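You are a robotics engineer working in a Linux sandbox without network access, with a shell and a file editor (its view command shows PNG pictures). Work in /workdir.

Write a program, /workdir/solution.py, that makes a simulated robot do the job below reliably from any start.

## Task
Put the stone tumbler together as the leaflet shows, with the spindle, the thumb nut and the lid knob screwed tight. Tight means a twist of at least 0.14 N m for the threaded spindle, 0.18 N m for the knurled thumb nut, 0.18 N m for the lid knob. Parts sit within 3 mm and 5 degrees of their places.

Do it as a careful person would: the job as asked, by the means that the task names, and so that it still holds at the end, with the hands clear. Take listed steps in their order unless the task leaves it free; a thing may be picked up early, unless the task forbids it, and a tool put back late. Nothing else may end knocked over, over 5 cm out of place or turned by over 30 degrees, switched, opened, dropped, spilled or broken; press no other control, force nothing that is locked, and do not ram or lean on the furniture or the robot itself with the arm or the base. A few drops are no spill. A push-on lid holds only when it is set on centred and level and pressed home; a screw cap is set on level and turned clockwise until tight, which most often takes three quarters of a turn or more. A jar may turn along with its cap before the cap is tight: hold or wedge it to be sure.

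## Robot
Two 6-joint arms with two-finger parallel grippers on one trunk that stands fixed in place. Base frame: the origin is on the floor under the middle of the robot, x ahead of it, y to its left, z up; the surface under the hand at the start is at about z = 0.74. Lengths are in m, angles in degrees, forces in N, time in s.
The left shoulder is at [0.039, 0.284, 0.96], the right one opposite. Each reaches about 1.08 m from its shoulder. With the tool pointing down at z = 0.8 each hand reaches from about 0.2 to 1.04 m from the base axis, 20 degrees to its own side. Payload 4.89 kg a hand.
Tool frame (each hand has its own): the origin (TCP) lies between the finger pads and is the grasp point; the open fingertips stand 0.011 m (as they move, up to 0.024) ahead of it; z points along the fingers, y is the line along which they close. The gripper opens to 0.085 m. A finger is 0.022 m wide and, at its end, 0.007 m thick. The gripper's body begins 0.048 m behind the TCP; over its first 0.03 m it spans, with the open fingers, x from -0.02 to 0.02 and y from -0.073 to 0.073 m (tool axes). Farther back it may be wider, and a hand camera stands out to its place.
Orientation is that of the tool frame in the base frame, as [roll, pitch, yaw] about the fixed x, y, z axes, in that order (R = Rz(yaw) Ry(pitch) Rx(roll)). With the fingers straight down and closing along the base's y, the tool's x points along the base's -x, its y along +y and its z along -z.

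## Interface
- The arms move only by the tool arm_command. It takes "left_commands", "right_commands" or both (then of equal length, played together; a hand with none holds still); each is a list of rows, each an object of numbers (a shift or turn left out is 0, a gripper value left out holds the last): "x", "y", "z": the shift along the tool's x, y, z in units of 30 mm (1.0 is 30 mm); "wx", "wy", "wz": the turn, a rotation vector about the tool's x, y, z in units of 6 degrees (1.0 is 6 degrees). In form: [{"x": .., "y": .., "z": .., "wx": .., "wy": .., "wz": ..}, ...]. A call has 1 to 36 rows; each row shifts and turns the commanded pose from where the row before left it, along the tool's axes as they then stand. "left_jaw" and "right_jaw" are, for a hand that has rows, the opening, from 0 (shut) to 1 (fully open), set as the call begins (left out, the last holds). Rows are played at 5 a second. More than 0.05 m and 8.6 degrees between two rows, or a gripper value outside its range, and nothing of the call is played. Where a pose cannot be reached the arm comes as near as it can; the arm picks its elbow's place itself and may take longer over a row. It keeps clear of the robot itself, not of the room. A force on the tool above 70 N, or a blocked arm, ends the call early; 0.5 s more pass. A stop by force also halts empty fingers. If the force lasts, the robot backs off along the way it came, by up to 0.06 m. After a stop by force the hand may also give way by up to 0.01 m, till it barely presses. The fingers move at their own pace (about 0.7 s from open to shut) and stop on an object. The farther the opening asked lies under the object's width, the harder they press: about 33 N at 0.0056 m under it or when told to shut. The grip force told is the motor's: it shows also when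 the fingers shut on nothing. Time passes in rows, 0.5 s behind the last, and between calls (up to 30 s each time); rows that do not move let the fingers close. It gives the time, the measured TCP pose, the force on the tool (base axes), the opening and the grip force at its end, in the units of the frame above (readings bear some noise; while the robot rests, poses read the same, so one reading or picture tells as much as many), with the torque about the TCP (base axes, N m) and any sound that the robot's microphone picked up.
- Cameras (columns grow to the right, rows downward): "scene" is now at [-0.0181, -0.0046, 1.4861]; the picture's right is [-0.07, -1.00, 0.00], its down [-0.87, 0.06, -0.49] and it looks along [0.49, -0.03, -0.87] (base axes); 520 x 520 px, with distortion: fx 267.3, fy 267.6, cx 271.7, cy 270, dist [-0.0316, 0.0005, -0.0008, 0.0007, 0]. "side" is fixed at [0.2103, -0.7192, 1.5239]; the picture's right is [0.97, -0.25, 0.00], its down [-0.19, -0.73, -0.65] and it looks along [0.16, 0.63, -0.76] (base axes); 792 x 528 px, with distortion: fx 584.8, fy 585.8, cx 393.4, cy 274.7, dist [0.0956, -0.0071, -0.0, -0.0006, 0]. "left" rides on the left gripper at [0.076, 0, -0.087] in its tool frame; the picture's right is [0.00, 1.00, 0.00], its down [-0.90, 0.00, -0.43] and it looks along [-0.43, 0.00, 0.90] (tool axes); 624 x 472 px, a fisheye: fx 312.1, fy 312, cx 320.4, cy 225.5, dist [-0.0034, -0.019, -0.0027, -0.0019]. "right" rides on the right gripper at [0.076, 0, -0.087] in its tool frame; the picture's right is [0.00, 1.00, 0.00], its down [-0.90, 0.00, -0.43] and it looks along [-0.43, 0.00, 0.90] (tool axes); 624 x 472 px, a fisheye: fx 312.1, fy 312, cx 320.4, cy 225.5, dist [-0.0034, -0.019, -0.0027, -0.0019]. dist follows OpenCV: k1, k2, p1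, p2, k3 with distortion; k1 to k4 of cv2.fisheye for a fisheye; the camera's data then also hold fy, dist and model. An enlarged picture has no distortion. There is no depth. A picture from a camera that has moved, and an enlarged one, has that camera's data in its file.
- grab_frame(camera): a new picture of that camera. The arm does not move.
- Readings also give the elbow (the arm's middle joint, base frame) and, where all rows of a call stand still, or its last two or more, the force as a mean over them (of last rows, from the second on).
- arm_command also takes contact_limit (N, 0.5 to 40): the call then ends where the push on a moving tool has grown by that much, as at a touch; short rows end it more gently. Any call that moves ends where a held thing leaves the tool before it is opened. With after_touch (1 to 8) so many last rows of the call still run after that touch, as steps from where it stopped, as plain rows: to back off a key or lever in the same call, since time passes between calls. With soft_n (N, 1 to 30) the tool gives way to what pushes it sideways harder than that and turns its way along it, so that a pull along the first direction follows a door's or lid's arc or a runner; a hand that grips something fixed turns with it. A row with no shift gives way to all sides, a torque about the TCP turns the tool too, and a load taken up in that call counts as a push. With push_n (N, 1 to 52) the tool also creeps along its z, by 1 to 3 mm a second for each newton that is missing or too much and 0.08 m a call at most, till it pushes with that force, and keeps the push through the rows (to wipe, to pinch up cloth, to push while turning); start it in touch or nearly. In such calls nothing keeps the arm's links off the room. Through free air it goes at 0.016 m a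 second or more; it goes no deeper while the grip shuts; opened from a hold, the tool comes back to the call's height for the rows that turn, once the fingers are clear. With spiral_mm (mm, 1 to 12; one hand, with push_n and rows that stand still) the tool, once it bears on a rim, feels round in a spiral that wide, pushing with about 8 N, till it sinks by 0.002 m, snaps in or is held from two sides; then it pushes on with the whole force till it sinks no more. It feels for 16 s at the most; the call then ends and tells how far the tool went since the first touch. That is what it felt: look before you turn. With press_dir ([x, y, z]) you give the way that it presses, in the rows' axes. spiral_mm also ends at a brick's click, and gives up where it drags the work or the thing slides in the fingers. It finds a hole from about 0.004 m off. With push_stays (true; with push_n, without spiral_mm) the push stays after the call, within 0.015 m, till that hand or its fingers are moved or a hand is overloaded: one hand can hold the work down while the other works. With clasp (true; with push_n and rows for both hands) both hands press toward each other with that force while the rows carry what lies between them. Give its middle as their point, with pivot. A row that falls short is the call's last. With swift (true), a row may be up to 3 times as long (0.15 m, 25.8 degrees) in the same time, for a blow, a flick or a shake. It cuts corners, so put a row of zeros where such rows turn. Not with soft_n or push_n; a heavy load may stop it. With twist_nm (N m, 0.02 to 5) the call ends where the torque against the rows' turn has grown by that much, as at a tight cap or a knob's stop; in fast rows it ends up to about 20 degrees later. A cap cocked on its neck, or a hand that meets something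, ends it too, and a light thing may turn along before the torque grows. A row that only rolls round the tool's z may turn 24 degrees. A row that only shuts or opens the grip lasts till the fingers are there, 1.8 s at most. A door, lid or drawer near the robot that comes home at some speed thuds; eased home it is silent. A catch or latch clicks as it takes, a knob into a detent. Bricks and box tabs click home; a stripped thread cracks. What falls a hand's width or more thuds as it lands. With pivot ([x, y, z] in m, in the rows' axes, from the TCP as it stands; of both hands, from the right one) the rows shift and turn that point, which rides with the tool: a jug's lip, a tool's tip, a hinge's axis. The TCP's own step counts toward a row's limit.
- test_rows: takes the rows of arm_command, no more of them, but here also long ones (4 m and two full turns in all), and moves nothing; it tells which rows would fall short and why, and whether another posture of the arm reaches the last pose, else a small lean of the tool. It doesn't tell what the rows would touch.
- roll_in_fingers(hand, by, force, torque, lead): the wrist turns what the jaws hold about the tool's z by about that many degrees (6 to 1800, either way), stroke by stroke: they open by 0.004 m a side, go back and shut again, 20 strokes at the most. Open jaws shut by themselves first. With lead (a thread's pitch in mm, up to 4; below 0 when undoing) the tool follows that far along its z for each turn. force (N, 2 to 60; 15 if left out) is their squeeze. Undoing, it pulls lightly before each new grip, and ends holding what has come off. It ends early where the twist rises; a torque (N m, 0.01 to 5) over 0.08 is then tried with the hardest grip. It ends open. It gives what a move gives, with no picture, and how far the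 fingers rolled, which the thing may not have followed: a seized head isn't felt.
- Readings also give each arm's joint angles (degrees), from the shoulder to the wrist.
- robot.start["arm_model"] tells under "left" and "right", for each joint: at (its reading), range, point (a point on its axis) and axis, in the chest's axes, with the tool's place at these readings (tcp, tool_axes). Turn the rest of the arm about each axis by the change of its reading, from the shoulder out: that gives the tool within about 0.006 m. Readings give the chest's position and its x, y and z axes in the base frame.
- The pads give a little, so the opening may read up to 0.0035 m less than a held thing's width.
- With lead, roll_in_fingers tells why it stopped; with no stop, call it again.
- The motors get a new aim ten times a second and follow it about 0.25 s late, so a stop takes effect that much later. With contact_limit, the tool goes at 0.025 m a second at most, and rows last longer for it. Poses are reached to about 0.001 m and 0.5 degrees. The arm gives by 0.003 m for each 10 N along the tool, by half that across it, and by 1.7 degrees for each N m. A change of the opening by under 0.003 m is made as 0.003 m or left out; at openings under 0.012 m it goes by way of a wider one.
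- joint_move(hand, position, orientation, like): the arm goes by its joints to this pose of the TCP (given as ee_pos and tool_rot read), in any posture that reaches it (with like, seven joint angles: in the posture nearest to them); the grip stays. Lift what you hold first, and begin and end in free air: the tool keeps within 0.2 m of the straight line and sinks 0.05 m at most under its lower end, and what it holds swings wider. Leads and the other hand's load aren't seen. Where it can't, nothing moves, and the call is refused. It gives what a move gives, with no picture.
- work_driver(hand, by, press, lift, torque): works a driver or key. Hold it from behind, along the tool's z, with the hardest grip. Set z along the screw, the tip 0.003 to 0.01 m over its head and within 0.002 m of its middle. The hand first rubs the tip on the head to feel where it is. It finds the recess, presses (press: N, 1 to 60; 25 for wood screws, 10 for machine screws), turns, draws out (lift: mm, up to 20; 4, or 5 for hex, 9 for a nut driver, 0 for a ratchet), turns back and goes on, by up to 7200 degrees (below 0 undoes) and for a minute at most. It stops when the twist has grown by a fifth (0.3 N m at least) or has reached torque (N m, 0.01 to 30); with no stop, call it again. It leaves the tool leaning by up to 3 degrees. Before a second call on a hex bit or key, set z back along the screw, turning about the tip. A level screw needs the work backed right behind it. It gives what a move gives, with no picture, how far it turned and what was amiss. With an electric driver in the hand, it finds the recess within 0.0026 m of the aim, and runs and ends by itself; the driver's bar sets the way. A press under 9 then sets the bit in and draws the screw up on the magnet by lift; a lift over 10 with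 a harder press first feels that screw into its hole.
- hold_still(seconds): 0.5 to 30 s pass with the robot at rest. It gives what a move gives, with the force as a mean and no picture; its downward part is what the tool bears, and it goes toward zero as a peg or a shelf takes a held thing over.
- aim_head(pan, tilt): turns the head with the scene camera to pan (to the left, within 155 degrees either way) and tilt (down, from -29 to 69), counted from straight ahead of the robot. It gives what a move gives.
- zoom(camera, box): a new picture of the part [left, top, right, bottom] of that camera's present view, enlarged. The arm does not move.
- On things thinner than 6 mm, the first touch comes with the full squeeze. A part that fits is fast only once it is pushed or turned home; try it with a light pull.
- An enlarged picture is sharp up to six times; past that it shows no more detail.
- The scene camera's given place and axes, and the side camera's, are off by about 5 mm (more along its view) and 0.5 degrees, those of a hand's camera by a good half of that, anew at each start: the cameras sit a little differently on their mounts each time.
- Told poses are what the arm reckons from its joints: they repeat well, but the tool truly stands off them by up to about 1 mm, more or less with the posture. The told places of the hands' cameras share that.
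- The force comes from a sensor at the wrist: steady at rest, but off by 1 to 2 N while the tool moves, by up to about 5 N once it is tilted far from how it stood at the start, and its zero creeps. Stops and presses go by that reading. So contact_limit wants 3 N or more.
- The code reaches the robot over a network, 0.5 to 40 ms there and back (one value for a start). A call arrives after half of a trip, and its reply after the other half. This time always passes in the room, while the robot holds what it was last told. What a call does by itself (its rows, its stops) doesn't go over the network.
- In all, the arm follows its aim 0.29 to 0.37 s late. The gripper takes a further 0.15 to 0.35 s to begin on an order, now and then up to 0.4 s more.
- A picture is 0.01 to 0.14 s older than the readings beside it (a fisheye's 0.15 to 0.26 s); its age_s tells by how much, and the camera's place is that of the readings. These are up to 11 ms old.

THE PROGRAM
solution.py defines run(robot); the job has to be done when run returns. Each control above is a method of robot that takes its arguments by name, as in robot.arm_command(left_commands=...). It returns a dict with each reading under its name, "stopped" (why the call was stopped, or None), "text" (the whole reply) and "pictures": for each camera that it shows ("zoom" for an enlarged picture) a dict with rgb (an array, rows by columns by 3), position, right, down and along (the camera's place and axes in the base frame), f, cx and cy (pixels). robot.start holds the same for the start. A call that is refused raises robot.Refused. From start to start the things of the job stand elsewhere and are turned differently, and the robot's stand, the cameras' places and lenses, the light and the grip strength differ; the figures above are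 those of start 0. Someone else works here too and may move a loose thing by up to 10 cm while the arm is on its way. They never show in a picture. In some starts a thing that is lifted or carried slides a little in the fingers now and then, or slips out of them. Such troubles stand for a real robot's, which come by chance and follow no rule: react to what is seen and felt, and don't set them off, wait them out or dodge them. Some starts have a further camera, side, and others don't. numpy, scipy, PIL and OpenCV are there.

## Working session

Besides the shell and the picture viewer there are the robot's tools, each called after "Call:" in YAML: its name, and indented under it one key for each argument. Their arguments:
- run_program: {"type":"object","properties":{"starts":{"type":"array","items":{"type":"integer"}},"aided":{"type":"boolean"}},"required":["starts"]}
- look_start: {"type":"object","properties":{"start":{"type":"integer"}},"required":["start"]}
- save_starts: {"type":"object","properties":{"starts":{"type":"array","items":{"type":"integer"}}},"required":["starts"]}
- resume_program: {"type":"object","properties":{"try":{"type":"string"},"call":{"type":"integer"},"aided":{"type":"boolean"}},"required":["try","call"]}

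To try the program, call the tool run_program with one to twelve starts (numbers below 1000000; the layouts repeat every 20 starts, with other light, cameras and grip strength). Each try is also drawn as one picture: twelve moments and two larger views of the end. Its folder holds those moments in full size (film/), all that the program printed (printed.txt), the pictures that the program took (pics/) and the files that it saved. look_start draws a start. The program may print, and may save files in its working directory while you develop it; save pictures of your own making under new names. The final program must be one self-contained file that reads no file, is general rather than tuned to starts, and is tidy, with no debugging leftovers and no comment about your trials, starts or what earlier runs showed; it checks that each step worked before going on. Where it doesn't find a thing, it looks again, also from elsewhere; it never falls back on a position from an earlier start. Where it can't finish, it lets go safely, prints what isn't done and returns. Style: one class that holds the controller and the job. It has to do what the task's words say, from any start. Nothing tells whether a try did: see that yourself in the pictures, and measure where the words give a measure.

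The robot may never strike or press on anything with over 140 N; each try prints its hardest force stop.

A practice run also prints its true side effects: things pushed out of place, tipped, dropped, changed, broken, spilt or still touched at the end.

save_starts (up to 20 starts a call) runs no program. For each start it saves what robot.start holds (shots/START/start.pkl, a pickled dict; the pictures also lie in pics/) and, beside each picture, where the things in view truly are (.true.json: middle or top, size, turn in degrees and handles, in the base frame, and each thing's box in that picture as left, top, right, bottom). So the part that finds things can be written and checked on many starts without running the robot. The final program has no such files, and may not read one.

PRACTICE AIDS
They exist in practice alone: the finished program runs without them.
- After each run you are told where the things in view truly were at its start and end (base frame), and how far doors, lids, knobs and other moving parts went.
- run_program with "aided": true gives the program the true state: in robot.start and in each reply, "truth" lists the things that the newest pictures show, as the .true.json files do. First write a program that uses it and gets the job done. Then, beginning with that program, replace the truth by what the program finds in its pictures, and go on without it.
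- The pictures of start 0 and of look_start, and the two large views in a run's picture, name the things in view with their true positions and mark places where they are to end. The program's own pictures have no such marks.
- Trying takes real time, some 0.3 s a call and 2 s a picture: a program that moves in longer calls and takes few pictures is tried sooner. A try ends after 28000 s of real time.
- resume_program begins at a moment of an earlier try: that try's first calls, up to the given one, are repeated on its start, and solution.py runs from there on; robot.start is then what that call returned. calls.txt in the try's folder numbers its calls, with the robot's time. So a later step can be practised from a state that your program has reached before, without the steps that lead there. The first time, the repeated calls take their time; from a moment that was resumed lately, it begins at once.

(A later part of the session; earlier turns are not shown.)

Call:
run_program:
  starts: [124,125,126,127,128,129,130,131,132,133,134,135]
  aided: false

```text
start 124: the program ran to its end; ended at 1025 s after 450 calls; force stops 0; side effects: none; picture: runs/042_start124/film.png
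truly, at the start (base frame, m): tumbler base middle [0.612, 0.011, 0.775], turned -85.0 degrees; coil spring middle [0.524, 0.335, 0.765], turned 170.0 degrees; coil spring middle [0.489, 0.165, 0.765], turned 21.0 degrees; coil spring middle [0.445, 0.368, 0.756], turned -132.0 degrees; coil spring middle [0.461, 0.29, 0.765], turned -95.0 degrees; tumbler deck middle [0.628, 0.219, 0.771], turned -93.0 degrees; tumbler bowl middle [0.449, -0.18, 0.783], turned 90.0 degrees; thick washer middle [0.49, -0.319, 0.753], turned 89.0 degrees; tumbler lid middle [0.601, -0.26, 0.757], turned 90.0 degrees; threaded spindle middle [0.371, 0.288, 0.754], turned -130.0 degrees; knurled thumb nut middle [0.409, -0.364, 0.746], turned 2.0 degrees; lid knob middle [0.658, -0.159, 0.759], turned 6.0 degrees; bowl board middle [0.525, -0.22, 0.746], turned -90.0 degrees; deck board middle [0.536, 0.238, 0.746], turned -90.0 degrees; tumbler leaflet middle [0.826, 0.003, 0.873], turned -89.0 degrees
truly, at the end (base frame, m): tumbler base middle [0.612, 0.011, 0.775], turned -85.0 degrees; coil spring middle [0.571, 0.046, 0.816], turned 164.0 degrees; coil spring middle [0.576, -0.029, 0.816], turned 26.0 degrees; coil spring middle [0.647, 0.052, 0.816], turned -128.0 degrees; coil spring middle [0.652, -0.024, 0.816], turned -96.0 degrees; tumbler deck middle [0.612, 0.011, 0.844], turned -86.0 degrees; tumbler bowl middle [0.612, 0.012, 0.871], turned 89.0 degrees; thick washer middle [0.612, 0.011, 0.887], turned 179.0 degrees; tumbler lid middle [0.612, 0.011, 0.914], turned 90.0 degrees; threaded spindle middle [0.612, 0.011, 0.894], turned 173.0 degrees; knurled thumb nut middle [0.612, 0.011, 0.898], turned 82.0 degrees; lid knob middle [0.612, 0.011, 0.932], turned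 -21.0 degrees; bowl board middle [0.525, -0.22, 0.746], turned -90.0 degrees; deck board middle [0.536, 0.238, 0.746], turned -90.0 degrees
The tumbler is put together.

start 125: the program ran to its end; ended at 1110 s after 514 calls; force stops 0; side effects: none; picture: runs/042_start125/film.png
truly, at the start (base frame, m): tumbler base middle [0.42, -0.082, 0.775], turned 84.0 degrees; coil spring middle [0.341, 0.21, 0.765], turned -135.0 degrees; coil spring middle [0.393, 0.105, 0.765], turned 164.0 degrees; coil spring middle [0.258, 0.087, 0.756], turned -143.0 degrees; coil spring middle [0.376, 0.046, 0.765], turned 58.0 degrees; tumbler deck middle [0.491, 0.117, 0.771], turned -89.0 degrees; tumbler bowl middle [0.347, -0.281, 0.783], turned 88.0 degrees; thick washer middle [0.317, -0.425, 0.753], turned 31.0 degrees; tumbler lid middle [0.495, -0.368, 0.757], turned 88.0 degrees; threaded spindle middle [0.471, 0.222, 0.758], turned 85.0 degrees; knurled thumb nut middle [0.369, -0.405, 0.755], turned 88.0 degrees; lid knob middle [0.524, -0.247, 0.759], turned 88.0 degrees; bowl board middle [0.421, -0.325, 0.746], turned -92.0 degrees; tumbler leaflet middle [0.722, -0.121, 0.873], turned -95.0 degrees; deck board middle [0.423, 0.137, 0.746], turned -89.0 degrees
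truly, at the end (base frame, m): tumbler base middle [0.42, -0.082, 0.775], turned 84.0 degrees; coil spring middle [0.386, -0.039, 0.816], turned -134.0 degrees; coil spring middle [0.453, -0.124, 0.816], turned 152.0 degrees; coil spring middle [0.378, -0.115, 0.816], turned -142.0 degrees; coil spring middle [0.462, -0.048, 0.816], turned 107.0 degrees; tumbler deck middle [0.42, -0.082, 0.844], turned -97.0 degrees; tumbler bowl middle [0.421, -0.082, 0.871], turned 84.0 degrees; thick washer middle [0.42, -0.082, 0.887], turned 19.0 degrees; tumbler lid middle [0.42, -0.082, 0.914], turned 76.0 degrees; threaded spindle middle [0.42, -0.082, 0.894], turned 82.0 degrees; knurled thumb nut middle [0.42, -0.082, 0.898], turned 27.0 degrees; lid knob middle [0.42, -0.082, 0.932], turned -3.0 degrees; bowl board middle [0.421, -0.325, 0.746], turned -92.0 degrees; deck board middle [0.423, 0.137, 0.746], turned -89.0 degrees
Trouble: the lid left the fingers.
Trouble: the lid left the fingers.
The tumbler is put together.

start 126: the program ran to its end; ended at 1179 s after 515 calls; force stops 0; side effects: none; picture: runs/042_start126/film.png
truly, at the start (base frame, m): tumbler base middle [0.492, 0.02, 0.775], turned -95.0 degrees; coil spring middle [0.433, 0.367, 0.756], turned 157.0 degrees; coil spring middle [0.257, 0.185, 0.756], turned 130.0 degrees; coil spring middle [0.391, 0.23, 0.765], turned -91.0 degrees; coil spring middle [0.317, 0.305, 0.765], turned -43.0 degrees; tumbler deck middle [0.493, 0.22, 0.771], turned -90.0 degrees; tumbler bowl middle [0.334, -0.18, 0.783], turned 92.0 degrees; thick washer middle [0.301, -0.289, 0.753], turned 71.0 degrees; tumbler lid middle [0.488, -0.256, 0.757], turned 92.0 degrees; threaded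 spindle middle [0.375, 0.301, 0.758], turned 75.0 degrees; knurled thumb nut middle [0.436, -0.127, 0.755], turned -50.0 degrees; lid knob middle [0.487, -0.13, 0.759], turned 2.0 degrees; tumbler leaflet middle [0.709, 0.023, 0.873], turned -94.0 degrees; deck board middle [0.425, 0.24, 0.746], turned -90.0 degrees; bowl board middle [0.411, -0.218, 0.746], turned -88.0 degrees
truly, at the end (base frame, m): tumbler base middle [0.492, 0.02, 0.775], turned -95.0 degrees; coil spring middle [0.45, -0.014, 0.816], turned 153.0 degrees; coil spring middle [0.526, -0.022, 0.816], turned 134.0 degrees; coil spring middle [0.534, 0.054, 0.816], turned -89.0 degrees; coil spring middle [0.458, 0.061, 0.816], turned -43.0 degrees; tumbler deck middle [0.492, 0.02, 0.844], turned -96.0 degrees; tumbler bowl middle [0.492, 0.02, 0.871], turned 92.0 degrees; thick washer middle [0.492, 0.02, 0.887], turned 66.0 degrees; tumbler lid middle [0.492, 0.019, 0.914], turned 92.0 degrees; threaded spindle middle [0.492, 0.02, 0.894], turned 20.0 degrees; knurled thumb nut middle [0.492, 0.02, 0.898], turned -71.0 degrees; lid knob middle [0.492, 0.02, 0.932], turned -95.0 degrees; bowl board middle [0.411, -0.218, 0.746], turned -88.0 degrees; deck board middle [0.425, 0.24, 0.746], turned -90.0 degrees
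The tumbler is put together.

start 127: the program ran to its end; ended at 1002 s after 444 calls; force stops 0; side effects: none; picture: runs/042_start127/film.png
truly, at the start (base frame, m): tumbler base middle [0.434, -0.085, 0.775], turned 99.0 degrees; coil spring middle [0.387, 0.237, 0.765], turned -55.0 degrees; coil spring middle [0.482, 0.266, 0.756], turned 113.0 degrees; coil spring middle [0.447, 0.06, 0.765], turned -67.0 degrees; coil spring middle [0.344, 0.081, 0.765], turned 108.0 degrees; tumbler deck middle [0.571, 0.122, 0.771], turned -7.0 degrees; tumbler bowl middle [0.404, -0.281, 0.783], turned 91.0 degrees; thick washer middle [0.37, -0.419, 0.753], turned 91.0 degrees; tumbler lid middle [0.557, -0.359, 0.757], turned 91.0 degrees; threaded spindle middle [0.413, 0.142, 0.758], turned 94.0 degrees; knurled thumb nut middle [0.433, -0.403, 0.755], turned 91.0 degrees; lid knob middle [0.552, -0.234, 0.759], turned 10.0 degrees; deck board middle [0.475, 0.14, 0.746], turned -90.0 degrees; bowl board middle [0.48, -0.32, 0.746], turned -89.0 degrees; tumbler leaflet middle [0.775, -0.138, 0.873], turned -94.0 degrees
truly, at the end (base frame, m): tumbler base middle [0.434, -0.085, 0.775], turned 99.0 degrees; coil spring middle [0.466, -0.042, 0.816], turned -69.0 degrees; coil spring middle [0.391, -0.054, 0.816], turned 110.0 degrees; coil spring middle [0.403, -0.129, 0.816], turned -66.0 degrees; coil spring middle [0.478, -0.117, 0.816], turned 112.0 degrees; tumbler deck middle [0.434, -0.085, 0.844], turned 8.0 degrees; tumbler bowl middle [0.433, -0.085, 0.871], turned 89.0 degrees; thick washer middle [0.434, -0.086, 0.887], turned 178.0 degrees; tumbler lid middle [0.434, -0.085, 0.914], turned 90.0 degrees; threaded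 spindle middle [0.434, -0.085, 0.894], turned -168.0 degrees; knurled thumb nut middle [0.434, -0.085, 0.898], turned 130.0 degrees; lid knob middle [0.434, -0.085, 0.932], turned 48.0 degrees; bowl board middle [0.48, -0.32, 0.746], turned -89.0 degrees; deck board middle [0.475, 0.14, 0.746], turned -90.0 degrees
The tumbler is put together.

start 128: the program ran to its end; ended at 1075 s after 472 calls; force stops 0; side effects: none; picture: runs/042_start128/film.png
truly, at the start (base frame, m): tumbler base middle [0.586, -0.074, 0.775], turned -95.0 degrees; coil spring middle [0.478, 0.168, 0.765], turned -119.0 degrees; coil spring middle [0.5, 0.119, 0.765], turned 4.0 degrees; coil spring middle [0.397, 0.183, 0.765], turned 125.0 degrees; coil spring middle [0.356, 0.132, 0.756], turned -107.0 degrees; tumbler deck middle [0.601, 0.246, 0.771], turned 102.0 degrees; tumbler bowl middle [0.444, -0.28, 0.783], turned 88.0 degrees; thick washer middle [0.403, -0.401, 0.753], turned 88.0 degrees; tumbler lid middle [0.593, -0.366, 0.757], turned 88.0 degrees; threaded spindle middle [0.457, 0.257, 0.758], turned 65.0 degrees; knurled thumb nut middle [0.467, -0.403, 0.755], turned 88.0 degrees; lid knob middle [0.59, -0.256, 0.759], turned 151.0 degrees; deck board middle [0.52, 0.171, 0.746], turned -90.0 degrees; bowl board middle [0.518, -0.323, 0.746], turned -92.0 degrees; tumbler leaflet middle [0.823, -0.006, 0.873], turned -87.0 degrees
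truly, at the end (base frame, m): tumbler base middle [0.586, -0.074, 0.775], turned -95.0 degrees; coil spring middle [0.552, -0.032, 0.816], turned -102.0 degrees; coil spring middle [0.628, -0.04, 0.816], turned 2.0 degrees; coil spring middle [0.544, -0.108, 0.816], turned 121.0 degrees; coil spring middle [0.62, -0.116, 0.816], turned -112.0 degrees; tumbler deck middle [0.586, -0.074, 0.844], turned 84.0 degrees; tumbler bowl middle [0.585, -0.073, 0.871], turned 88.0 degrees; thick washer middle [0.586, -0.075, 0.887], turned 122.0 degrees; tumbler lid middle [0.586, -0.073, 0.914], turned 88.0 degrees; threaded spindle middle [0.586, -0.074, 0.894], turned 56.0 degrees; knurled thumb nut middle [0.586, -0.074, 0.898], turned 24.0 degrees; lid knob middle [0.586, -0.074, 0.932], turned 120.0 degrees; bowl board middle [0.518, -0.323, 0.746], turned -92.0 degrees; deck board middle [0.52, 0.171, 0.746], turned -90.0 degrees
The tumbler is put together.

start 129: the program ran to its end; ended at 1040 s after 456 calls; force stops 0; side effects: none; picture: runs/042_start129/film.png
truly, at the start (base frame, m): tumbler base middle [0.548, 0.021, 0.775], turned 4.0 degrees; coil spring middle [0.432, 0.268, 0.765], turned -162.0 degrees; coil spring middle [0.395, 0.259, 0.765], turned 134.0 degrees; coil spring middle [0.393, 0.17, 0.765], turned 124.0 degrees; coil spring middle [0.344, 0.299, 0.765], turned 96.0 degrees; tumbler deck middle [0.538, 0.239, 0.771], turned -86.0 degrees; tumbler bowl middle [0.385, -0.2, 0.783], turned 94.0 degrees; thick washer middle [0.398, -0.3, 0.753], turned 122.0 degrees; tumbler lid middle [0.542, -0.268, 0.757], turned 94.0 degrees; threaded spindle middle [0.416, 0.216, 0.758], turned -29.0 degrees; knurled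 thumb nut middle [0.503, -0.144, 0.755], turned -72.0 degrees; lid knob middle [0.557, -0.145, 0.759], turned 94.0 degrees; bowl board middle [0.464, -0.234, 0.746], turned -86.0 degrees; deck board middle [0.469, 0.254, 0.746], turned -86.0 degrees; tumbler leaflet middle [0.775, 0.064, 0.873], turned -92.0 degrees
truly, at the end (base frame, m): tumbler base middle [0.548, 0.021, 0.775], turned 4.0 degrees; coil spring middle [0.507, 0.057, 0.816], turned 177.0 degrees; coil spring middle [0.512, -0.019, 0.816], turned 101.0 degrees; coil spring middle [0.583, 0.062, 0.816], turned -169.0 degrees; coil spring middle [0.588, -0.014, 0.816], turned 97.0 degrees; tumbler deck middle [0.548, 0.021, 0.844], turned -86.0 degrees; tumbler bowl middle [0.548, 0.022, 0.871], turned 94.0 degrees; thick washer middle [0.548, 0.021, 0.887], turned 122.0 degrees; tumbler lid middle [0.549, 0.022, 0.914], turned 94.0 degrees; threaded spindle middle [0.548, 0.021, 0.894], turned -139.0 degrees; knurled thumb nut middle [0.548, 0.021, 0.898], turned -30.0 degrees; lid knob middle [0.548, 0.021, 0.932], turned 121.0 degrees; bowl board middle [0.464, -0.234, 0.746], turned -86.0 degrees; deck board middle [0.469, 0.254, 0.746], turned -87.0 degrees
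Trouble: the lid knob left the fingers.
The tumbler is put together.

start 130: the program ran to its end; ended at 1048 s after 461 calls; force stops 0; side effects: none; picture: runs/042_start130/film.png
truly, at the start (base frame, m): tumbler base middle [0.476, 0.026, 0.775], turned -87.0 degrees; coil spring middle [0.364, 0.274, 0.765], turned -109.0 degrees; coil spring middle [0.407, 0.268, 0.765], turned 55.0 degrees; coil spring middle [0.405, 0.321, 0.765], turned -158.0 degrees; coil spring middle [0.463, 0.348, 0.765], turned -58.0 degrees; tumbler deck middle [0.545, 0.224, 0.771], turned -95.0 degrees; tumbler bowl middle [0.391, -0.179, 0.783], turned 90.0 degrees; thick washer middle [0.354, -0.301, 0.753], turned 90.0 degrees; tumbler lid middle [0.542, -0.26, 0.757], turned 90.0 degrees; threaded spindle middle [0.41, 0.181, 0.758], turned -101.0 degrees; knurled thumb nut middle [0.522, -0.146, 0.755], turned -97.0 degrees; lid knob middle [0.567, -0.139, 0.759], turned 90.0 degrees; tumbler leaflet middle [0.776, -0.025, 0.873], turned -90.0 degrees; bowl board middle [0.467, -0.22, 0.746], turned -90.0 degrees; deck board middle [0.479, 0.25, 0.746], turned -95.0 degrees
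truly, at the end (base frame, m): tumbler base middle [0.476, 0.026, 0.775], turned -87.0 degrees; coil spring middle [0.436, 0.062, 0.816], turned -110.0 degrees; coil spring middle [0.512, 0.066, 0.816], turned 55.0 degrees; coil spring middle [0.44, -0.014, 0.816], turned -156.0 degrees; coil spring middle [0.516, -0.01, 0.816], turned -67.0 degrees; tumbler deck middle [0.476, 0.026, 0.844], turned -88.0 degrees; tumbler bowl middle [0.475, 0.027, 0.871], turned 89.0 degrees; thick washer middle [0.476, 0.026, 0.887], turned 89.0 degrees; tumbler lid middle [0.476, 0.026, 0.914], turned 90.0 degrees; threaded spindle middle [0.476, 0.026, 0.894], turned -156.0 degrees; knurled thumb nut middle [0.476, 0.026, 0.898], turned -104.0 degrees; lid knob middle [0.476, 0.026, 0.932], turned 125.0 degrees; bowl board middle [0.467, -0.22, 0.746], turned -90.0 degrees; deck board middle [0.479, 0.25, 0.746], turned -95.0 degrees
The tumbler is put together.

start 131: the program ran to its end; ended at 1058 s after 486 calls; force stops 0; side effects: none; picture: runs/042_start131/film.png
truly, at the start (base frame, m): tumbler base middle [0.385, -0.038, 0.775], turned 6.0 degrees; coil spring middle [0.404, 0.207, 0.765], turned 29.0 degrees; coil spring middle [0.351, 0.223, 0.765], turned -164.0 degrees; coil spring middle [0.26, 0.232, 0.756], turned 35.0 degrees; coil spring middle [0.394, 0.125, 0.765], turned 45.0 degrees; tumbler deck middle [0.521, 0.284, 0.771], turned 95.0 degrees; tumbler bowl middle [0.348, -0.229, 0.783], turned 90.0 degrees; thick washer middle [0.308, -0.339, 0.753], turned -143.0 degrees; tumbler lid middle [0.499, -0.31, 0.757], turned 90.0 degrees; threaded spindle middle [0.333, 0.15, 0.758], turned -61.0 degrees; knurled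 thumb nut middle [0.381, -0.411, 0.746], turned 46.0 degrees; lid knob middle [0.524, -0.188, 0.759], turned 90.0 degrees; tumbler leaflet middle [0.713, -0.008, 0.873], turned -88.0 degrees; bowl board middle [0.423, -0.27, 0.746], turned -90.0 degrees; deck board middle [0.434, 0.215, 0.746], turned -88.0 degrees
truly, at the end (base frame, m): tumbler base middle [0.385, -0.038, 0.775], turned 6.0 degrees; coil spring middle [0.426, -0.072, 0.816], turned 25.0 degrees; coil spring middle [0.344, -0.003, 0.816], turned -153.0 degrees; coil spring middle [0.351, -0.079, 0.816], turned 79.0 degrees; coil spring middle [0.419, 0.004, 0.816], turned 52.0 degrees; tumbler deck middle [0.385, -0.038, 0.844], turned 95.0 degrees; tumbler bowl middle [0.384, -0.038, 0.871], turned 89.0 degrees; thick washer middle [0.384, -0.038, 0.887], turned -145.0 degrees; tumbler lid middle [0.385, -0.038, 0.914], turned 89.0 degrees; threaded spindle middle [0.385, -0.038, 0.894], turned -154.0 degrees; knurled thumb nut middle [0.385, -0.038, 0.898], turned 130.0 degrees; lid knob middle [0.385, -0.038, 0.932], turned 63.0 degrees; deck board middle [0.434, 0.215, 0.746], turned -88.0 degrees; bowl board middle [0.423, -0.27, 0.746], turned -90.0 degrees
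Trouble: the fingers did not close on the spring.
The tumbler is put together.

start 132: the program ran to its end; ended at 1109 s after 497 calls; force stops 0; side effects: none; picture: runs/042_start132/film.png
truly, at the start (base frame, m): tumbler base middle [0.48, -0.096, 0.775], turned -90.0 degrees; coil spring middle [0.337, 0.117, 0.765], turned -75.0 degrees; coil spring middle [0.383, 0.175, 0.765], turned -82.0 degrees; coil spring middle [0.373, 0.075, 0.765], turned -88.0 degrees; coil spring middle [0.412, 0.135, 0.765], turned 54.0 degrees; tumbler deck middle [0.56, 0.142, 0.771], turned -100.0 degrees; tumbler bowl middle [0.403, -0.278, 0.783], turned 88.0 degrees; thick washer middle [0.34, -0.386, 0.753], turned 173.0 degrees; tumbler lid middle [0.552, -0.363, 0.757], turned 88.0 degrees; threaded spindle middle [0.453, 0.262, 0.758], turned 71.0 degrees; knurled thumb nut middle [0.445, -0.39, 0.755], turned -85.0 degrees; lid knob middle [0.552, -0.229, 0.759], turned -176.0 degrees; tumbler leaflet middle [0.765, -0.097, 0.873], turned -89.0 degrees; bowl board middle [0.477, -0.321, 0.746], turned -92.0 degrees; deck board middle [0.462, 0.163, 0.746], turned -96.0 degrees
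truly, at the end (base frame, m): tumbler base middle [0.48, -0.096, 0.775], turned -90.0 degrees; coil spring middle [0.442, -0.134, 0.816], turned -67.0 degrees; coil spring middle [0.442, -0.058, 0.816], turned -82.0 degrees; coil spring middle [0.518, -0.058, 0.816], turned -82.0 degrees; coil spring middle [0.518, -0.134, 0.816], turned 53.0 degrees; tumbler deck middle [0.48, -0.096, 0.844], turned -91.0 degrees; tumbler bowl middle [0.48, -0.097, 0.871], turned 86.0 degrees; thick washer middle [0.479, -0.097, 0.887], turned 135.0 degrees; tumbler lid middle [0.48, -0.096, 0.914], turned 86.0 degrees; threaded spindle middle [0.48, -0.096, 0.894], turned -118.0 degrees; knurled thumb nut middle [0.48, -0.096, 0.898], turned -108.0 degrees; lid knob middle [0.48, -0.096, 0.932], turned 65.0 degrees; deck board middle [0.462, 0.163, 0.746], turned -96.0 degrees; bowl board middle [0.477, -0.321, 0.746], turned -92.0 degrees
Trouble: the washer left the fingers.
The tumbler is put together.

start 133: the program ran to its end; ended at 1161 s after 527 calls; force stops 0; side effects: none; picture: runs/042_start133/film.png
truly, at the start (base frame, m): tumbler base middle [0.468, -0.027, 0.775], turned -92.0 degrees; coil spring middle [0.388, 0.242, 0.765], turned -16.0 degrees; coil spring middle [0.297, 0.27, 0.765], turned -135.0 degrees; coil spring middle [0.359, 0.147, 0.765], turned 172.0 degrees; coil spring middle [0.327, 0.182, 0.765], turned -172.0 degrees; tumbler deck middle [0.5, 0.186, 0.771], turned -89.0 degrees; tumbler bowl middle [0.341, -0.28, 0.783], turned 99.0 degrees; thick washer middle [0.301, -0.402, 0.753], turned 44.0 degrees; tumbler lid middle [0.504, -0.336, 0.757], turned 99.0 degrees; threaded spindle middle [0.43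, 0.311, 0.758], turned 107.0 degrees; knurled thumb nut middle [0.39, -0.379, 0.755], turned -120.0 degrees; lid knob middle [0.533, -0.205, 0.759], turned -179.0 degrees; deck board middle [0.431, 0.204, 0.746], turned -89.0 degrees; bowl board middle [0.422, -0.308, 0.746], turned -81.0 degrees; tumbler leaflet middle [0.726, -0.064, 0.873], turned -92.0 degrees
truly, at the end (base frame, m): tumbler base middle [0.468, -0.027, 0.775], turned -92.0 degrees; coil spring middle [0.508, 0.009, 0.816], turned 65.0 degrees; coil spring middle [0.432, 0.013, 0.816], turned -160.0 degrees; coil spring middle [0.428, -0.063, 0.816], turned 174.0 degrees; coil spring middle [0.504, -0.067, 0.816], turned -170.0 degrees; tumbler deck middle [0.468, -0.027, 0.844], turned -94.0 degrees; tumbler bowl middle [0.468, -0.027, 0.871], turned 98.0 degrees; thick washer middle [0.468, -0.027, 0.887], turned 32.0 degrees; tumbler lid middle [0.469, -0.027, 0.914], turned 101.0 degrees; threaded spindle middle [0.468, -0.027, 0.894], turned 50.0 degrees; knurled thumb nut middle [0.468, -0.027, 0.898], turned -114.0 degrees; lid knob middle [0.468, -0.027, 0.932], turned 163.0 degrees; bowl board middle [0.422, -0.308, 0.746], turned -81.0 degrees; deck board middle [0.431, 0.204, 0.746], turned -89.0 degrees
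Trouble: the spring left the fingers.
Trouble: the deck left the fingers.
The tumbler is put together.

start 134: the program ran to its end; ended at 1169 s after 556 calls; force stops 0; side effects: none; picture: runs/042_start134/film.png
truly, at the start (base frame, m): tumbler base middle [0.443, 0.073, 0.775], turned -93.0 degrees; coil spring middle [0.4, 0.384, 0.765], turned 34.0 degrees; coil spring middle [0.234, 0.297, 0.749], turned -87.0 degrees; coil spring middle [0.379, 0.332, 0.765], turned -34.0 degrees; coil spring middle [0.452, 0.414, 0.765], turned -130.0 degrees; tumbler deck middle [0.493, 0.295, 0.771], turned -88.0 degrees; tumbler bowl middle [0.352, -0.147, 0.783], turned 89.0 degrees; thick washer middle [0.296, -0.25, 0.753], turned 123.0 degrees; tumbler lid middle [0.502, -0.231, 0.757], turned 89.0 degrees; threaded spindle middle [0.391, 0.443, 0.754], turned 134.0 degrees; knurled thumb nut middle [0.377, -0.27, 0.755], turned 89.0 degrees; lid knob middle [0.495, -0.108, 0.759], turned 59.0 degrees; deck board middle [0.424, 0.313, 0.746], turned -88.0 degrees; tumbler leaflet middle [0.726, 0.045, 0.873], turned -95.0 degrees; bowl board middle [0.427, -0.189, 0.746], turned -91.0 degrees
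truly, at the end (base frame, m): tumbler base middle [0.443, 0.073, 0.775], turned -93.0 degrees; coil spring middle [0.483, 0.108, 0.816], turned 109.0 degrees; coil spring middle [0.402, 0.038, 0.816], turned 10.0 degrees; coil spring middle [0.478, 0.033, 0.816], turned -27.0 degrees; coil spring middle [0.407, 0.114, 0.816], turned -125.0 degrees; tumbler deck middle [0.443, 0.073, 0.844], turned -95.0 degrees; tumbler bowl middle [0.443, 0.073, 0.871], turned 85.0 degrees; thick washer middle [0.442, 0.073, 0.887], turned 121.0 degrees; tumbler lid middle [0.442, 0.073, 0.914], turned 96.0 degrees; threaded spindle middle [0.443, 0.073, 0.894], turned -115.0 degrees; knurled thumb nut middle [0.443, 0.073, 0.898], turned 154.0 degrees; lid knob middle [0.443, 0.073, 0.932], turned 86.0 degrees; bowl board middle [0.427, -0.189, 0.746], turned -91.0 degrees; deck board middle [0.424, 0.313, 0.746], turned -88.0 degrees
Trouble: the spindle left the fingers.
The tumbler is put together.

start 135: the program ran to its end; ended at 1055 s after 480 calls; force stops 0; side effects: none; picture: runs/042_start135/film.png
truly, at the start (base frame, m): tumbler base middle [0.495, -0.038, 0.775], turned -95.0 degrees; coil spring middle [0.426, 0.31, 0.765], turned -137.0 degrees; coil spring middle [0.494, 0.17, 0.765], turned 145.0 degrees; coil spring middle [0.424, 0.124, 0.765], turned 97.0 degrees; coil spring middle [0.455, 0.17, 0.765], turned -81.0 degrees; tumbler deck middle [0.616, 0.182, 0.771], turned -170.0 degrees; tumbler bowl middle [0.456, -0.232, 0.783], turned 88.0 degrees; thick washer middle [0.416, -0.353, 0.753], turned 88.0 degrees; tumbler lid middle [0.605, -0.318, 0.757], turned 88.0 degrees; threaded spindle middle [0.472, 0.243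, 0.758], turned 122.0 degrees; knurled thumb nut middle [0.48, -0.335, 0.755], turned -74.0 degrees; lid knob middle [0.633, -0.197, 0.759], turned 88.0 degrees; bowl board middle [0.531, -0.275, 0.746], turned -92.0 degrees; deck board middle [0.522, 0.204, 0.746], turned -94.0 degrees; tumbler leaflet middle [0.818, 0.0, 0.873], turned -94.0 degrees
truly, at the end (base frame, m): tumbler base middle [0.495, -0.038, 0.775], turned -95.0 degrees; coil spring middle [0.536, -0.004, 0.816], turned -134.0 degrees; coil spring middle [0.529, -0.08, 0.816], turned 147.0 degrees; coil spring middle [0.46, 0.003, 0.816], turned 107.0 degrees; coil spring middle [0.454, -0.073, 0.816], turned -76.0 degrees; tumbler deck middle [0.495, -0.038, 0.844], turned 174.0 degrees; tumbler bowl middle [0.495, -0.038, 0.871], turned 86.0 degrees; thick washer middle [0.494, -0.038, 0.887], turned 86.0 degrees; tumbler lid middle [0.495, -0.038, 0.914], turned 87.0 degrees; threaded spindle middle [0.495, -0.038, 0.894], turned 83.0 degrees; knurled thumb nut middle [0.495, -0.038, 0.898], turned -79.0 degrees; lid knob middle [0.495, -0.038, 0.932], turned 126.0 degrees; deck board middle [0.522, 0.204, 0.746], turned -94.0 degrees; bowl board middle [0.531, -0.275, 0.746], turned -92.0 degrees
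The tumbler is put together.
```

View /workdir/runs/042_start134/film.png

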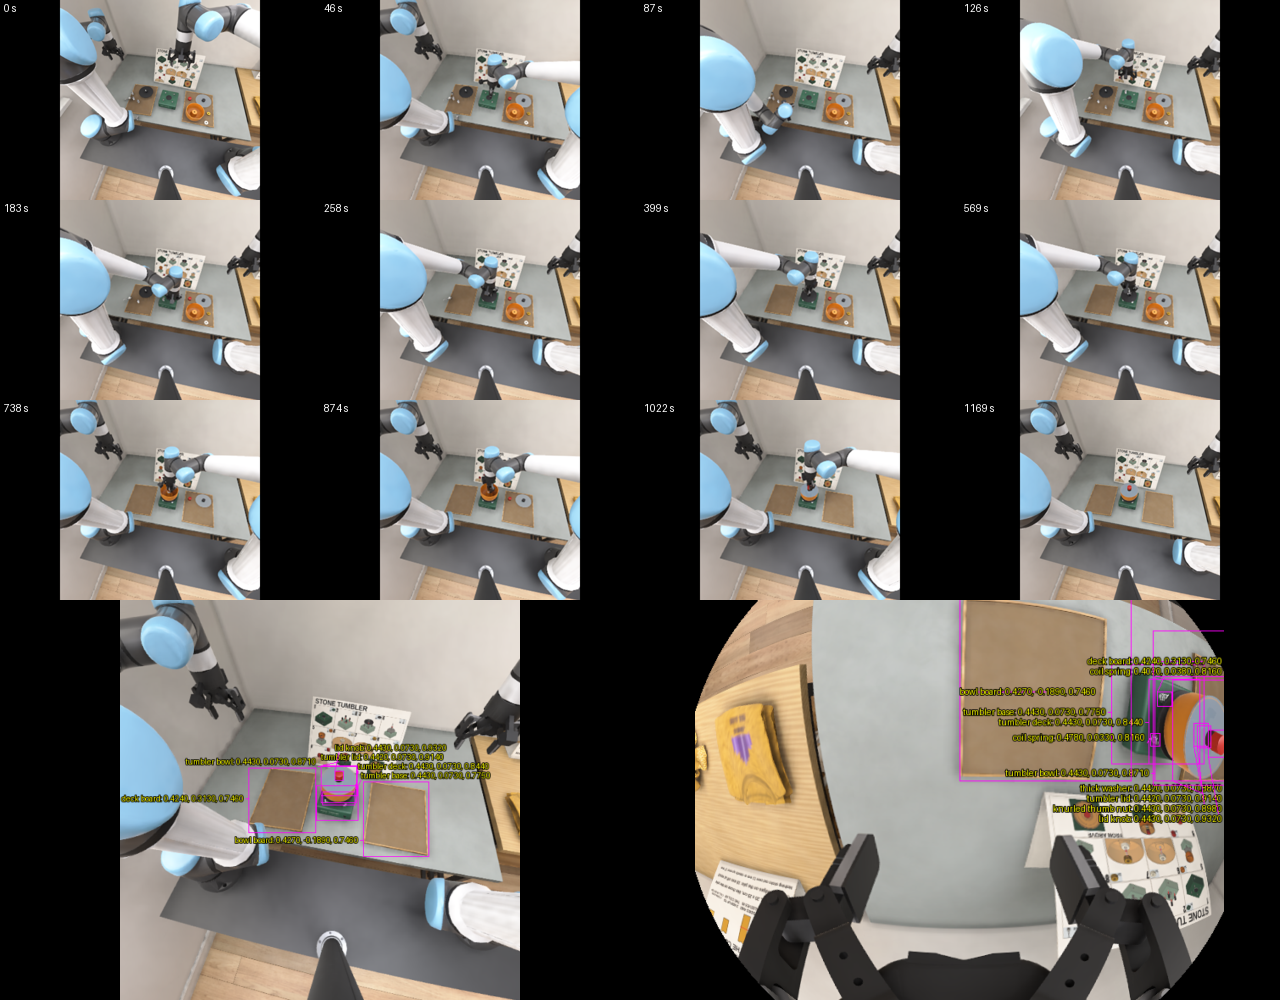

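View /workdir/runs/042_start125/film.png

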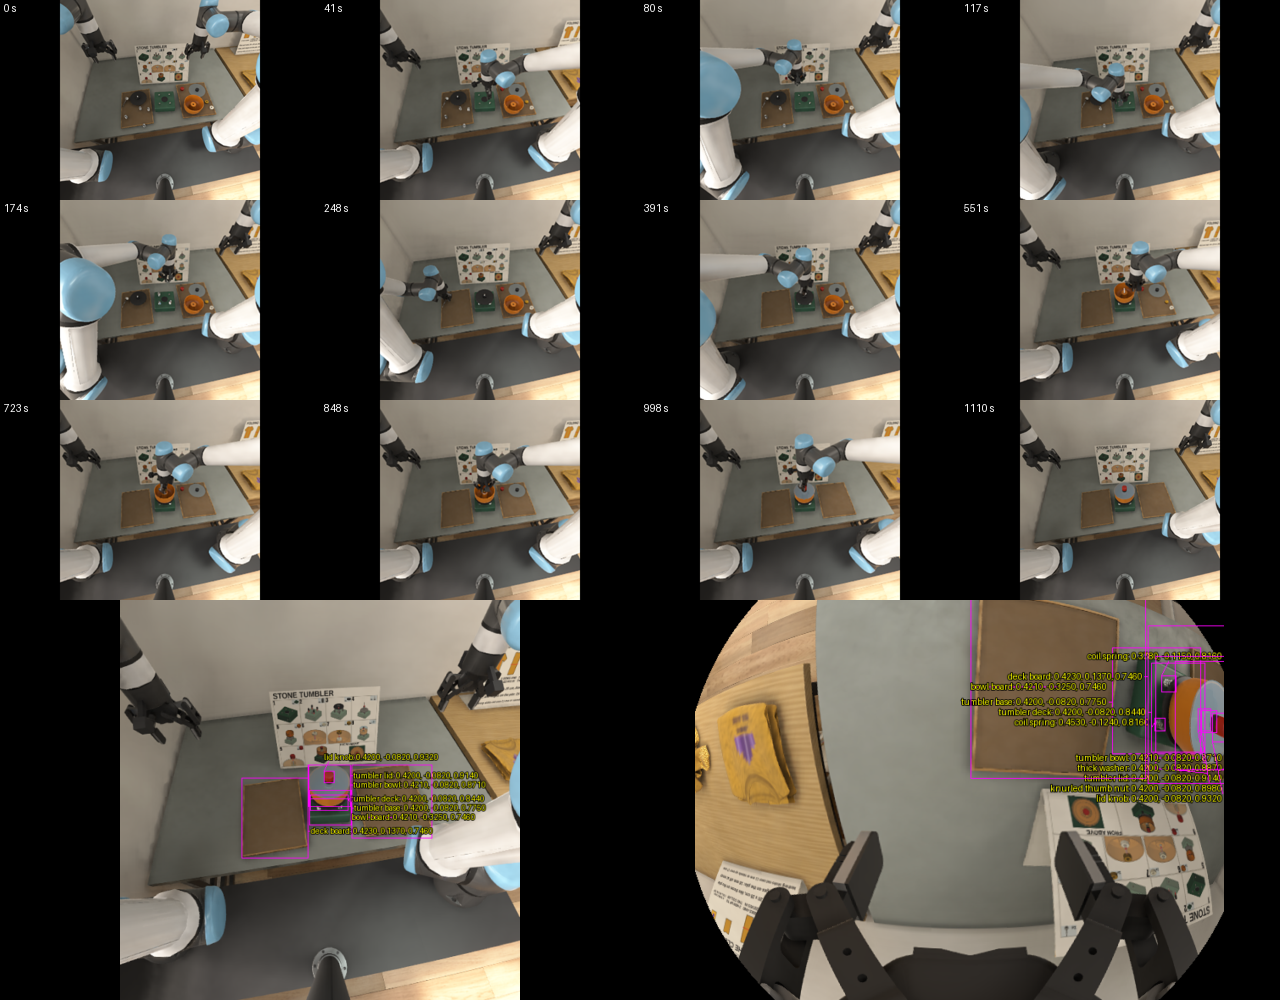

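```bash
cd /workdir; cmp solution.py /tmp/final_042.py && echo same; ls runs/042_start134; tail -25 runs/042_start134/calls.txt | cut -c1-260; sed -n 880,1137p solution.py
```

```text
same
calls.txt
film
film.png
pics
printed.txt
solution.py
532 1112.0 s arm_command
533 1115.2 s arm_command
534 1116.4 s arm_command
535 1118.0 s arm_command
536 1131.5 s arm_command
537 1137.2 s arm_command
538 1138.7 s arm_command
539 1139.9 s arm_command
540 1141.2 s arm_command
541 1144.4 s arm_command
542 1145.6 s arm_command
543 1147.0 s arm_command
544 1147.9 s arm_command
545 1149.4 s arm_command
546 1150.8 s arm_command
547 1152.2 s arm_command
548 1153.7 s arm_command
549 1155.1 s arm_command
550 1156.7 s arm_command
551 1158.4 s arm_command
552 1158.4 s test_rows
553 1163.8 s arm_command
554 1163.8 s zoom
555 1165.1 s arm_command
556 1169.1 s arm_command
            self.knob_heading = grip.end + release.yaw - grip.yaw

    def fetch(self, part, on_tumbler):
        """Ends with the part upright in an upright hand, having stood it up or shifted it as needed."""
        for _ in range(TRIES):
            thing, grip = self.find(part, on_tumbler)
            self.take(thing, grip)
            if grip.purpose == 'fit':
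                return
            self.put_down()
            on_tumbler = False
        raise RuntimeError(f'the {part.name} would not stand within reach')

    def load_foot(self):
        place, axes = self.pose(self.hand)
        return place + axes @ self.load.foot

    def see_load(self):
        """Looks whether a load that stands out past the fingers has slid along them."""
        part, expected = self.load.part, self.load_foot()
        rings = [ring for ring in part.rings if ring[0] > HALF_FINGER]
        if rings:
            view = self.look(self.hand, expected + UP * rings[0][1], part.radius + 0.015)
            foot, clarity = self.best_rings(view, rings, expected, 0.002, rises=np.arange(-0.014, 0.0125, 0.001))
            slide = expected[2] - foot[2]
            if clarity > 0.35 and abs(slide) > 0.0025:
                self.load.foot[2] += slide

    # ------------------------------------------------------------ assembling

    def seat_of(self, part):
        """Where the next part's foot belongs, going by the base or by the last part."""
        if part is SPRING:
            return pegs_of(self.base.centre, self.base.yaw)[len(self.placed)]
        return at_height(self.base.centre if part is DECK else self.placed[-1].foot, part.seat)

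    def sight(self, part):
        """Where the load's foot belongs, as seen from straight over the peg, stud or rod that takes it."""
        if part in (SPRING, DECK):
            marks = [(BASE, BASE_PEG if part is SPRING else BASE_DISC, 0.006, GREEN)]
        else:
            last, stub = self.placed[-1].part, DECK if part is SPINDLE else SPINDLE
            marks = [(last.seat, last.crown, 0.006, COLOURS), (stub.seat, stub.rings[-1], 0.003, COLOURS)]
        seat, seen = self.seat_of(part), False
        place = seat - DOWN @ self.mount[self.hand][0] + AHEAD * 0.012 * (part is DECK)
        top = max(self.tumbler_top(), self.top_of(self.loose))
        self.travel(self.hand, at_height(place, top + self.load.foot[2] + 0.02), DOWN)
        level, (radius, height), _, _ = marks[0]
        view = self.look(self.hand, at_height(seat, level + height), radius + 0.012)
        for level, ring, search, mix in marks:
            foot, clarity = self.fit_rings(view, [ring], at_height(seat, level), search, mix)
            if clarity > CLEAR:
                seat, seen = at_height(foot, part.seat), True
        if not seen:
            self.put_down()
            self.follow_base()
            raise RuntimeError(f'the place for the {part.name} was not where it had been')
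        return seat

    def deck_yaw(self):
        """Shows the deck's underside to the other hand's camera; gives its pegs' yaw less the hand's."""
        hand, other, side = self.hand, OTHER[self.hand], SIDE[self.hand]
        middle = np.array([max(self.base.centre[0], 0.45), self.base.centre[1], 0.])
        self.travel(hand, middle + [0., side * 0.2, 0.92], facing(lean_x=-side * 30))
        self.travel(other, middle + [0., side * 0.03, 0.9], tilted(side * 90, -55), FULL_JAW)
        foot, axes = self.load_foot(), self.pose(hand)[1] @ DOWN
        view = self.look(other, foot, 0.085, axes)
        self.park(other)
        sheet = self.sheet(view, foot + axes[:, 2] * 0.003, 0.075, 0.0005, axes, TONES)
        brightness = np.ascontiguousarray(sheet.image[..., 0])
        brush = cv2.getStructuringElement(cv2.MORPH_ELLIPSE, (41, 41))
        pegs = cv2.GaussianBlur(np.minimum(cv2.morphologyEx(brightness, cv2.MORPH_TOPHAT, brush), 0.5), (0, 0), 6)
        best = 0., 0.
        for yaw in np.arange(-45, 45, 0.25):
            cells = np.rint(150 + np.array(pegs_of(0., yaw)) / 0.0005).astype(int)
            score = sum(pegs[y - 16:y + 17, x - 16:x + 17] for x, y, _ in cells).max() / 4
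            best = max(best, (score, yaw))
        if best[0] < 0.12:
            raise RuntimeError("the deck's pegs were not seen")
        return best[1]

    def deck_is_keyed(self):
        """Tries with a light twist whether the deck's pegs are in the springs."""
        place, axes = self.aim[self.hand]
        self.move(self.hand, (place + UP * 0.002, axes))
        self.roll(5, 0.5, twist_nm=0.06)
        keyed = bool(self.now['stopped'])
        self.move(self.hand, (place, axes))
        return keyed

    def lower(self, seat):
        """Lowers the load, feeling round for the way in where it is held up; gives whether it went in."""
        hand, part, caught = self.hand, self.load.part, False

        def short():
            return self.load_foot()[2] - seat[2]

        for _ in range(3):
            self.feel_to(hand, self.aim[hand][0] - UP * (short() + 0.003))
            if short() > part.thread + 0.0025:
                self.see_load()
            before = short()
            if before < part.thread + 0.0025:
                break
            caught = 'held from two sides' in str(self.play(hand, STILL, push_n=8, spiral_mm=3))
            if short() > before - 0.0035:
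                break
        return (caught or short() < part.slack) and (part is not DECK or self.deck_is_keyed())

    def insert(self, part):
        """Sets the load onto its peg, stud or rod; gives where its foot belongs."""
        axes = DOWN
        if part is DECK:
            corners = np.array([complex(*spring.foot[:2]) for spring in self.placed])
            springs_yaw = np.angle(-np.sum((corners - corners.mean()) ** 4), deg=True) / 4
            axes = facing(wrapped(springs_yaw - self.deck_yaw(), 90))
        for _ in range(2):
            seat = self.sight(part)
            self.see_load()
            self.travel(self.hand, at_height(seat, self.tumbler_top() + 0.008) - axes @ self.load.foot, axes)
            if self.lower(seat):
                return seat
        raise RuntimeError(f'the {part.name} would not go into its place')

    def roll(self, angle, step, pitch=0., **options):
        """Turns the working hand clockwise about its own axis, following a thread; gives how far it went."""
        count = int(np.ceil(abs(angle) / step))
        row = {'wz': angle / count / 6, 'z': pitch * angle / count / 360 / 0.03}
        before = angles_of(self.pose(self.hand)[1])[0]
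        self.play(self.hand, [row] * count + STILL, **options)
        self.aim[self.hand] = self.pose(self.hand)
        return before - angles_of(self.pose(self.hand)[1])[0]

    def regrip(self, part, place):
        """Lets go of a threaded part, winds the wrist back and takes hold again; gives the twist read while free."""
        hand, load, self.load = self.hand, self.load, None
        self.set_jaw(hand, part.width + 0.012)
        self.move(hand, (place + UP * 0.001, facing(angles_of(self.aim[hand][1])[0])))
        self.roll(angles_of(self.aim[hand][1])[0] - STROKE / 2, 24)
        self.move(hand, (place, facing(STROKE / 2)))
        idle, self.load = self.now[hand + '_moment'][2], load
        self.set_jaw(hand, 0)
        return idle

    def tighten(self, enough):
        """Turns on in small steps till the twist is enough; gives the greatest that held for two steps."""
        twist, last = 0., 0.
        while twist < enough and angles_of(self.aim[self.hand][1])[0] > -STROKE / 2:
            went = self.roll(4, 2)
            felt = self.now[self.hand + '_moment'][2]
            twist, last = max(twist, (felt + last) / 2), felt
            if went < 1:
                break
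        return twist

    def screw(self, part, seat):
        """Runs the load down its thread stroke by stroke and tightens it."""
        home = seat + UP * (part.tip + finger_reach(part.width))
        left = min(self.load_foot()[2] - seat[2], part.thread)
        left -= part.pitch * self.roll(STROKE / 2, 12, push_n=4, twist_nm=0.1) / 360
        seated = 0
        for _ in range(int(360 / STROKE * part.thread / part.pitch) + TRIES):
            idle = max(0., self.regrip(part, home + UP * max(left, 0.) * (part is SPINDLE)))
            if not seated:
                step = 8 if left > 1.5 * part.pitch else 4
                left -= part.pitch * self.roll(STROKE, step, part.pitch, twist_nm=0.08) / 360
                if not self.now['stopped']:
                    continue
            twist = self.tighten(idle + part.tight + 0.08) - idle
            if twist > part.tight + (0.075 if seated < 2 else 0.035):
                return
            seated += twist > 0.08
        raise RuntimeError(f'the {part.name} did not come tight')

    def shows(self, view, part, seat, rises):
        """The foot of a part that the view shows at one of the rises over its seat, or else None."""
        if view is None:
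            return None
        foot, clarity = self.fit_rings(view, part.rings, seat, 0.004, rises=rises)
        radius, height = part.rings[0]
        top = self.sheet(view, foot + UP * height, radius, radius / 20, mix=TONES)
        tinted = self.likeness(top, part.tint)[top.off < radius].mean()
        return foot if tinted > 0.25 and clarity > 0.48 else None

    def seen_on_seat(self, part):
        """The part as it sits on the peg, stud or rod that takes it, if a slanting look shows it there."""
        seat = self.seat_of(part)
        view = self.look_down(seat + UP * part.rings[0][1], 0.11, 0.18 + part.radius / 2)
        foot = self.shows(view, part, seat, np.arange(-0.002, self.tumbler_top() - part.seat, 0.002))
        return None if foot is None else thing_at(part, foot)

    def check(self, part, seat):
        """Looks from above, and if need be at a slant, whether a part is in its place; gives it as it stands."""
        for radius in (part.radius + 0.012, 0.11):
            view = self.look_down(seat + UP * part.rings[0][1], radius, 0.14 + 1.5 * part.radius)
            foot = self.shows(view, part, seat, (-0.002, 0., 0.002))
            if foot is not None:
                return thing_at(part, at_height(foot, part.seat))
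        raise RuntimeError(f'the {part.name} is not in its place')

    def install(self, look_back):
        """Fits the next part. With look_back, it first looks whether an earlier try left it on the tumbler."""
        part = STEPS[len(self.placed)]
        thing = look_back and self.seen_on_seat(part)
        if thing:
            seat = at_height(thing.foot, part.seat)
            self.take(thing, next(grip for grip in self.grips(thing) if grip.yaw == grip.tilt == 0))
        else:
            self.fetch(part, look_back)
        if not (thing and self.lower(seat)):
            seat = self.insert(part)
        try:
            if part.pitch:
                self.screw(part, seat)
        finally:
            self.let_go(part)
        self.placed.append(self.check(part, seat))

    # --------------------------------------------------------------- the job

    def prepare(self, _):
        """Finds the base and the boards, and puts both hands' cameras right."""
        self.work_with('left')
        self.base = self.find_base()
        for hand in HANDS:
            self.work_with(hand)
            if not self.calibrate():
                raise RuntimeError('the base was not seen clearly')
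            self.boards[hand] = self.find_board()

    def withdraw(self, _):
        for hand in HANDS:
            self.park(hand)

    def persist(self, step):
        """Tries a step with empty hands till it works, every other time looking back; gives whether it did."""
        for attempt in range(TRIES):
            try:
                if self.load:
                    self.put_down()
                step(attempt % 2 == 1)
                return True
            except (RuntimeError, self.robot.Refused) as trouble:
                print(f'Trouble: {trouble}.')
        return False

    def run(self):
        going = self.persist(self.prepare)
        while going and len(self.placed) < len(STEPS):
            going = self.persist(self.install)
        if not self.persist(self.withdraw):
            print('The hands are not clear.')
        undone = ', '.join(part.name for part in STEPS[len(self.placed):])
        print(f'Not done: {undone}.' if undone else 'The tumbler is put together.')


def run(robot):
    Assembler(robot).run()
```

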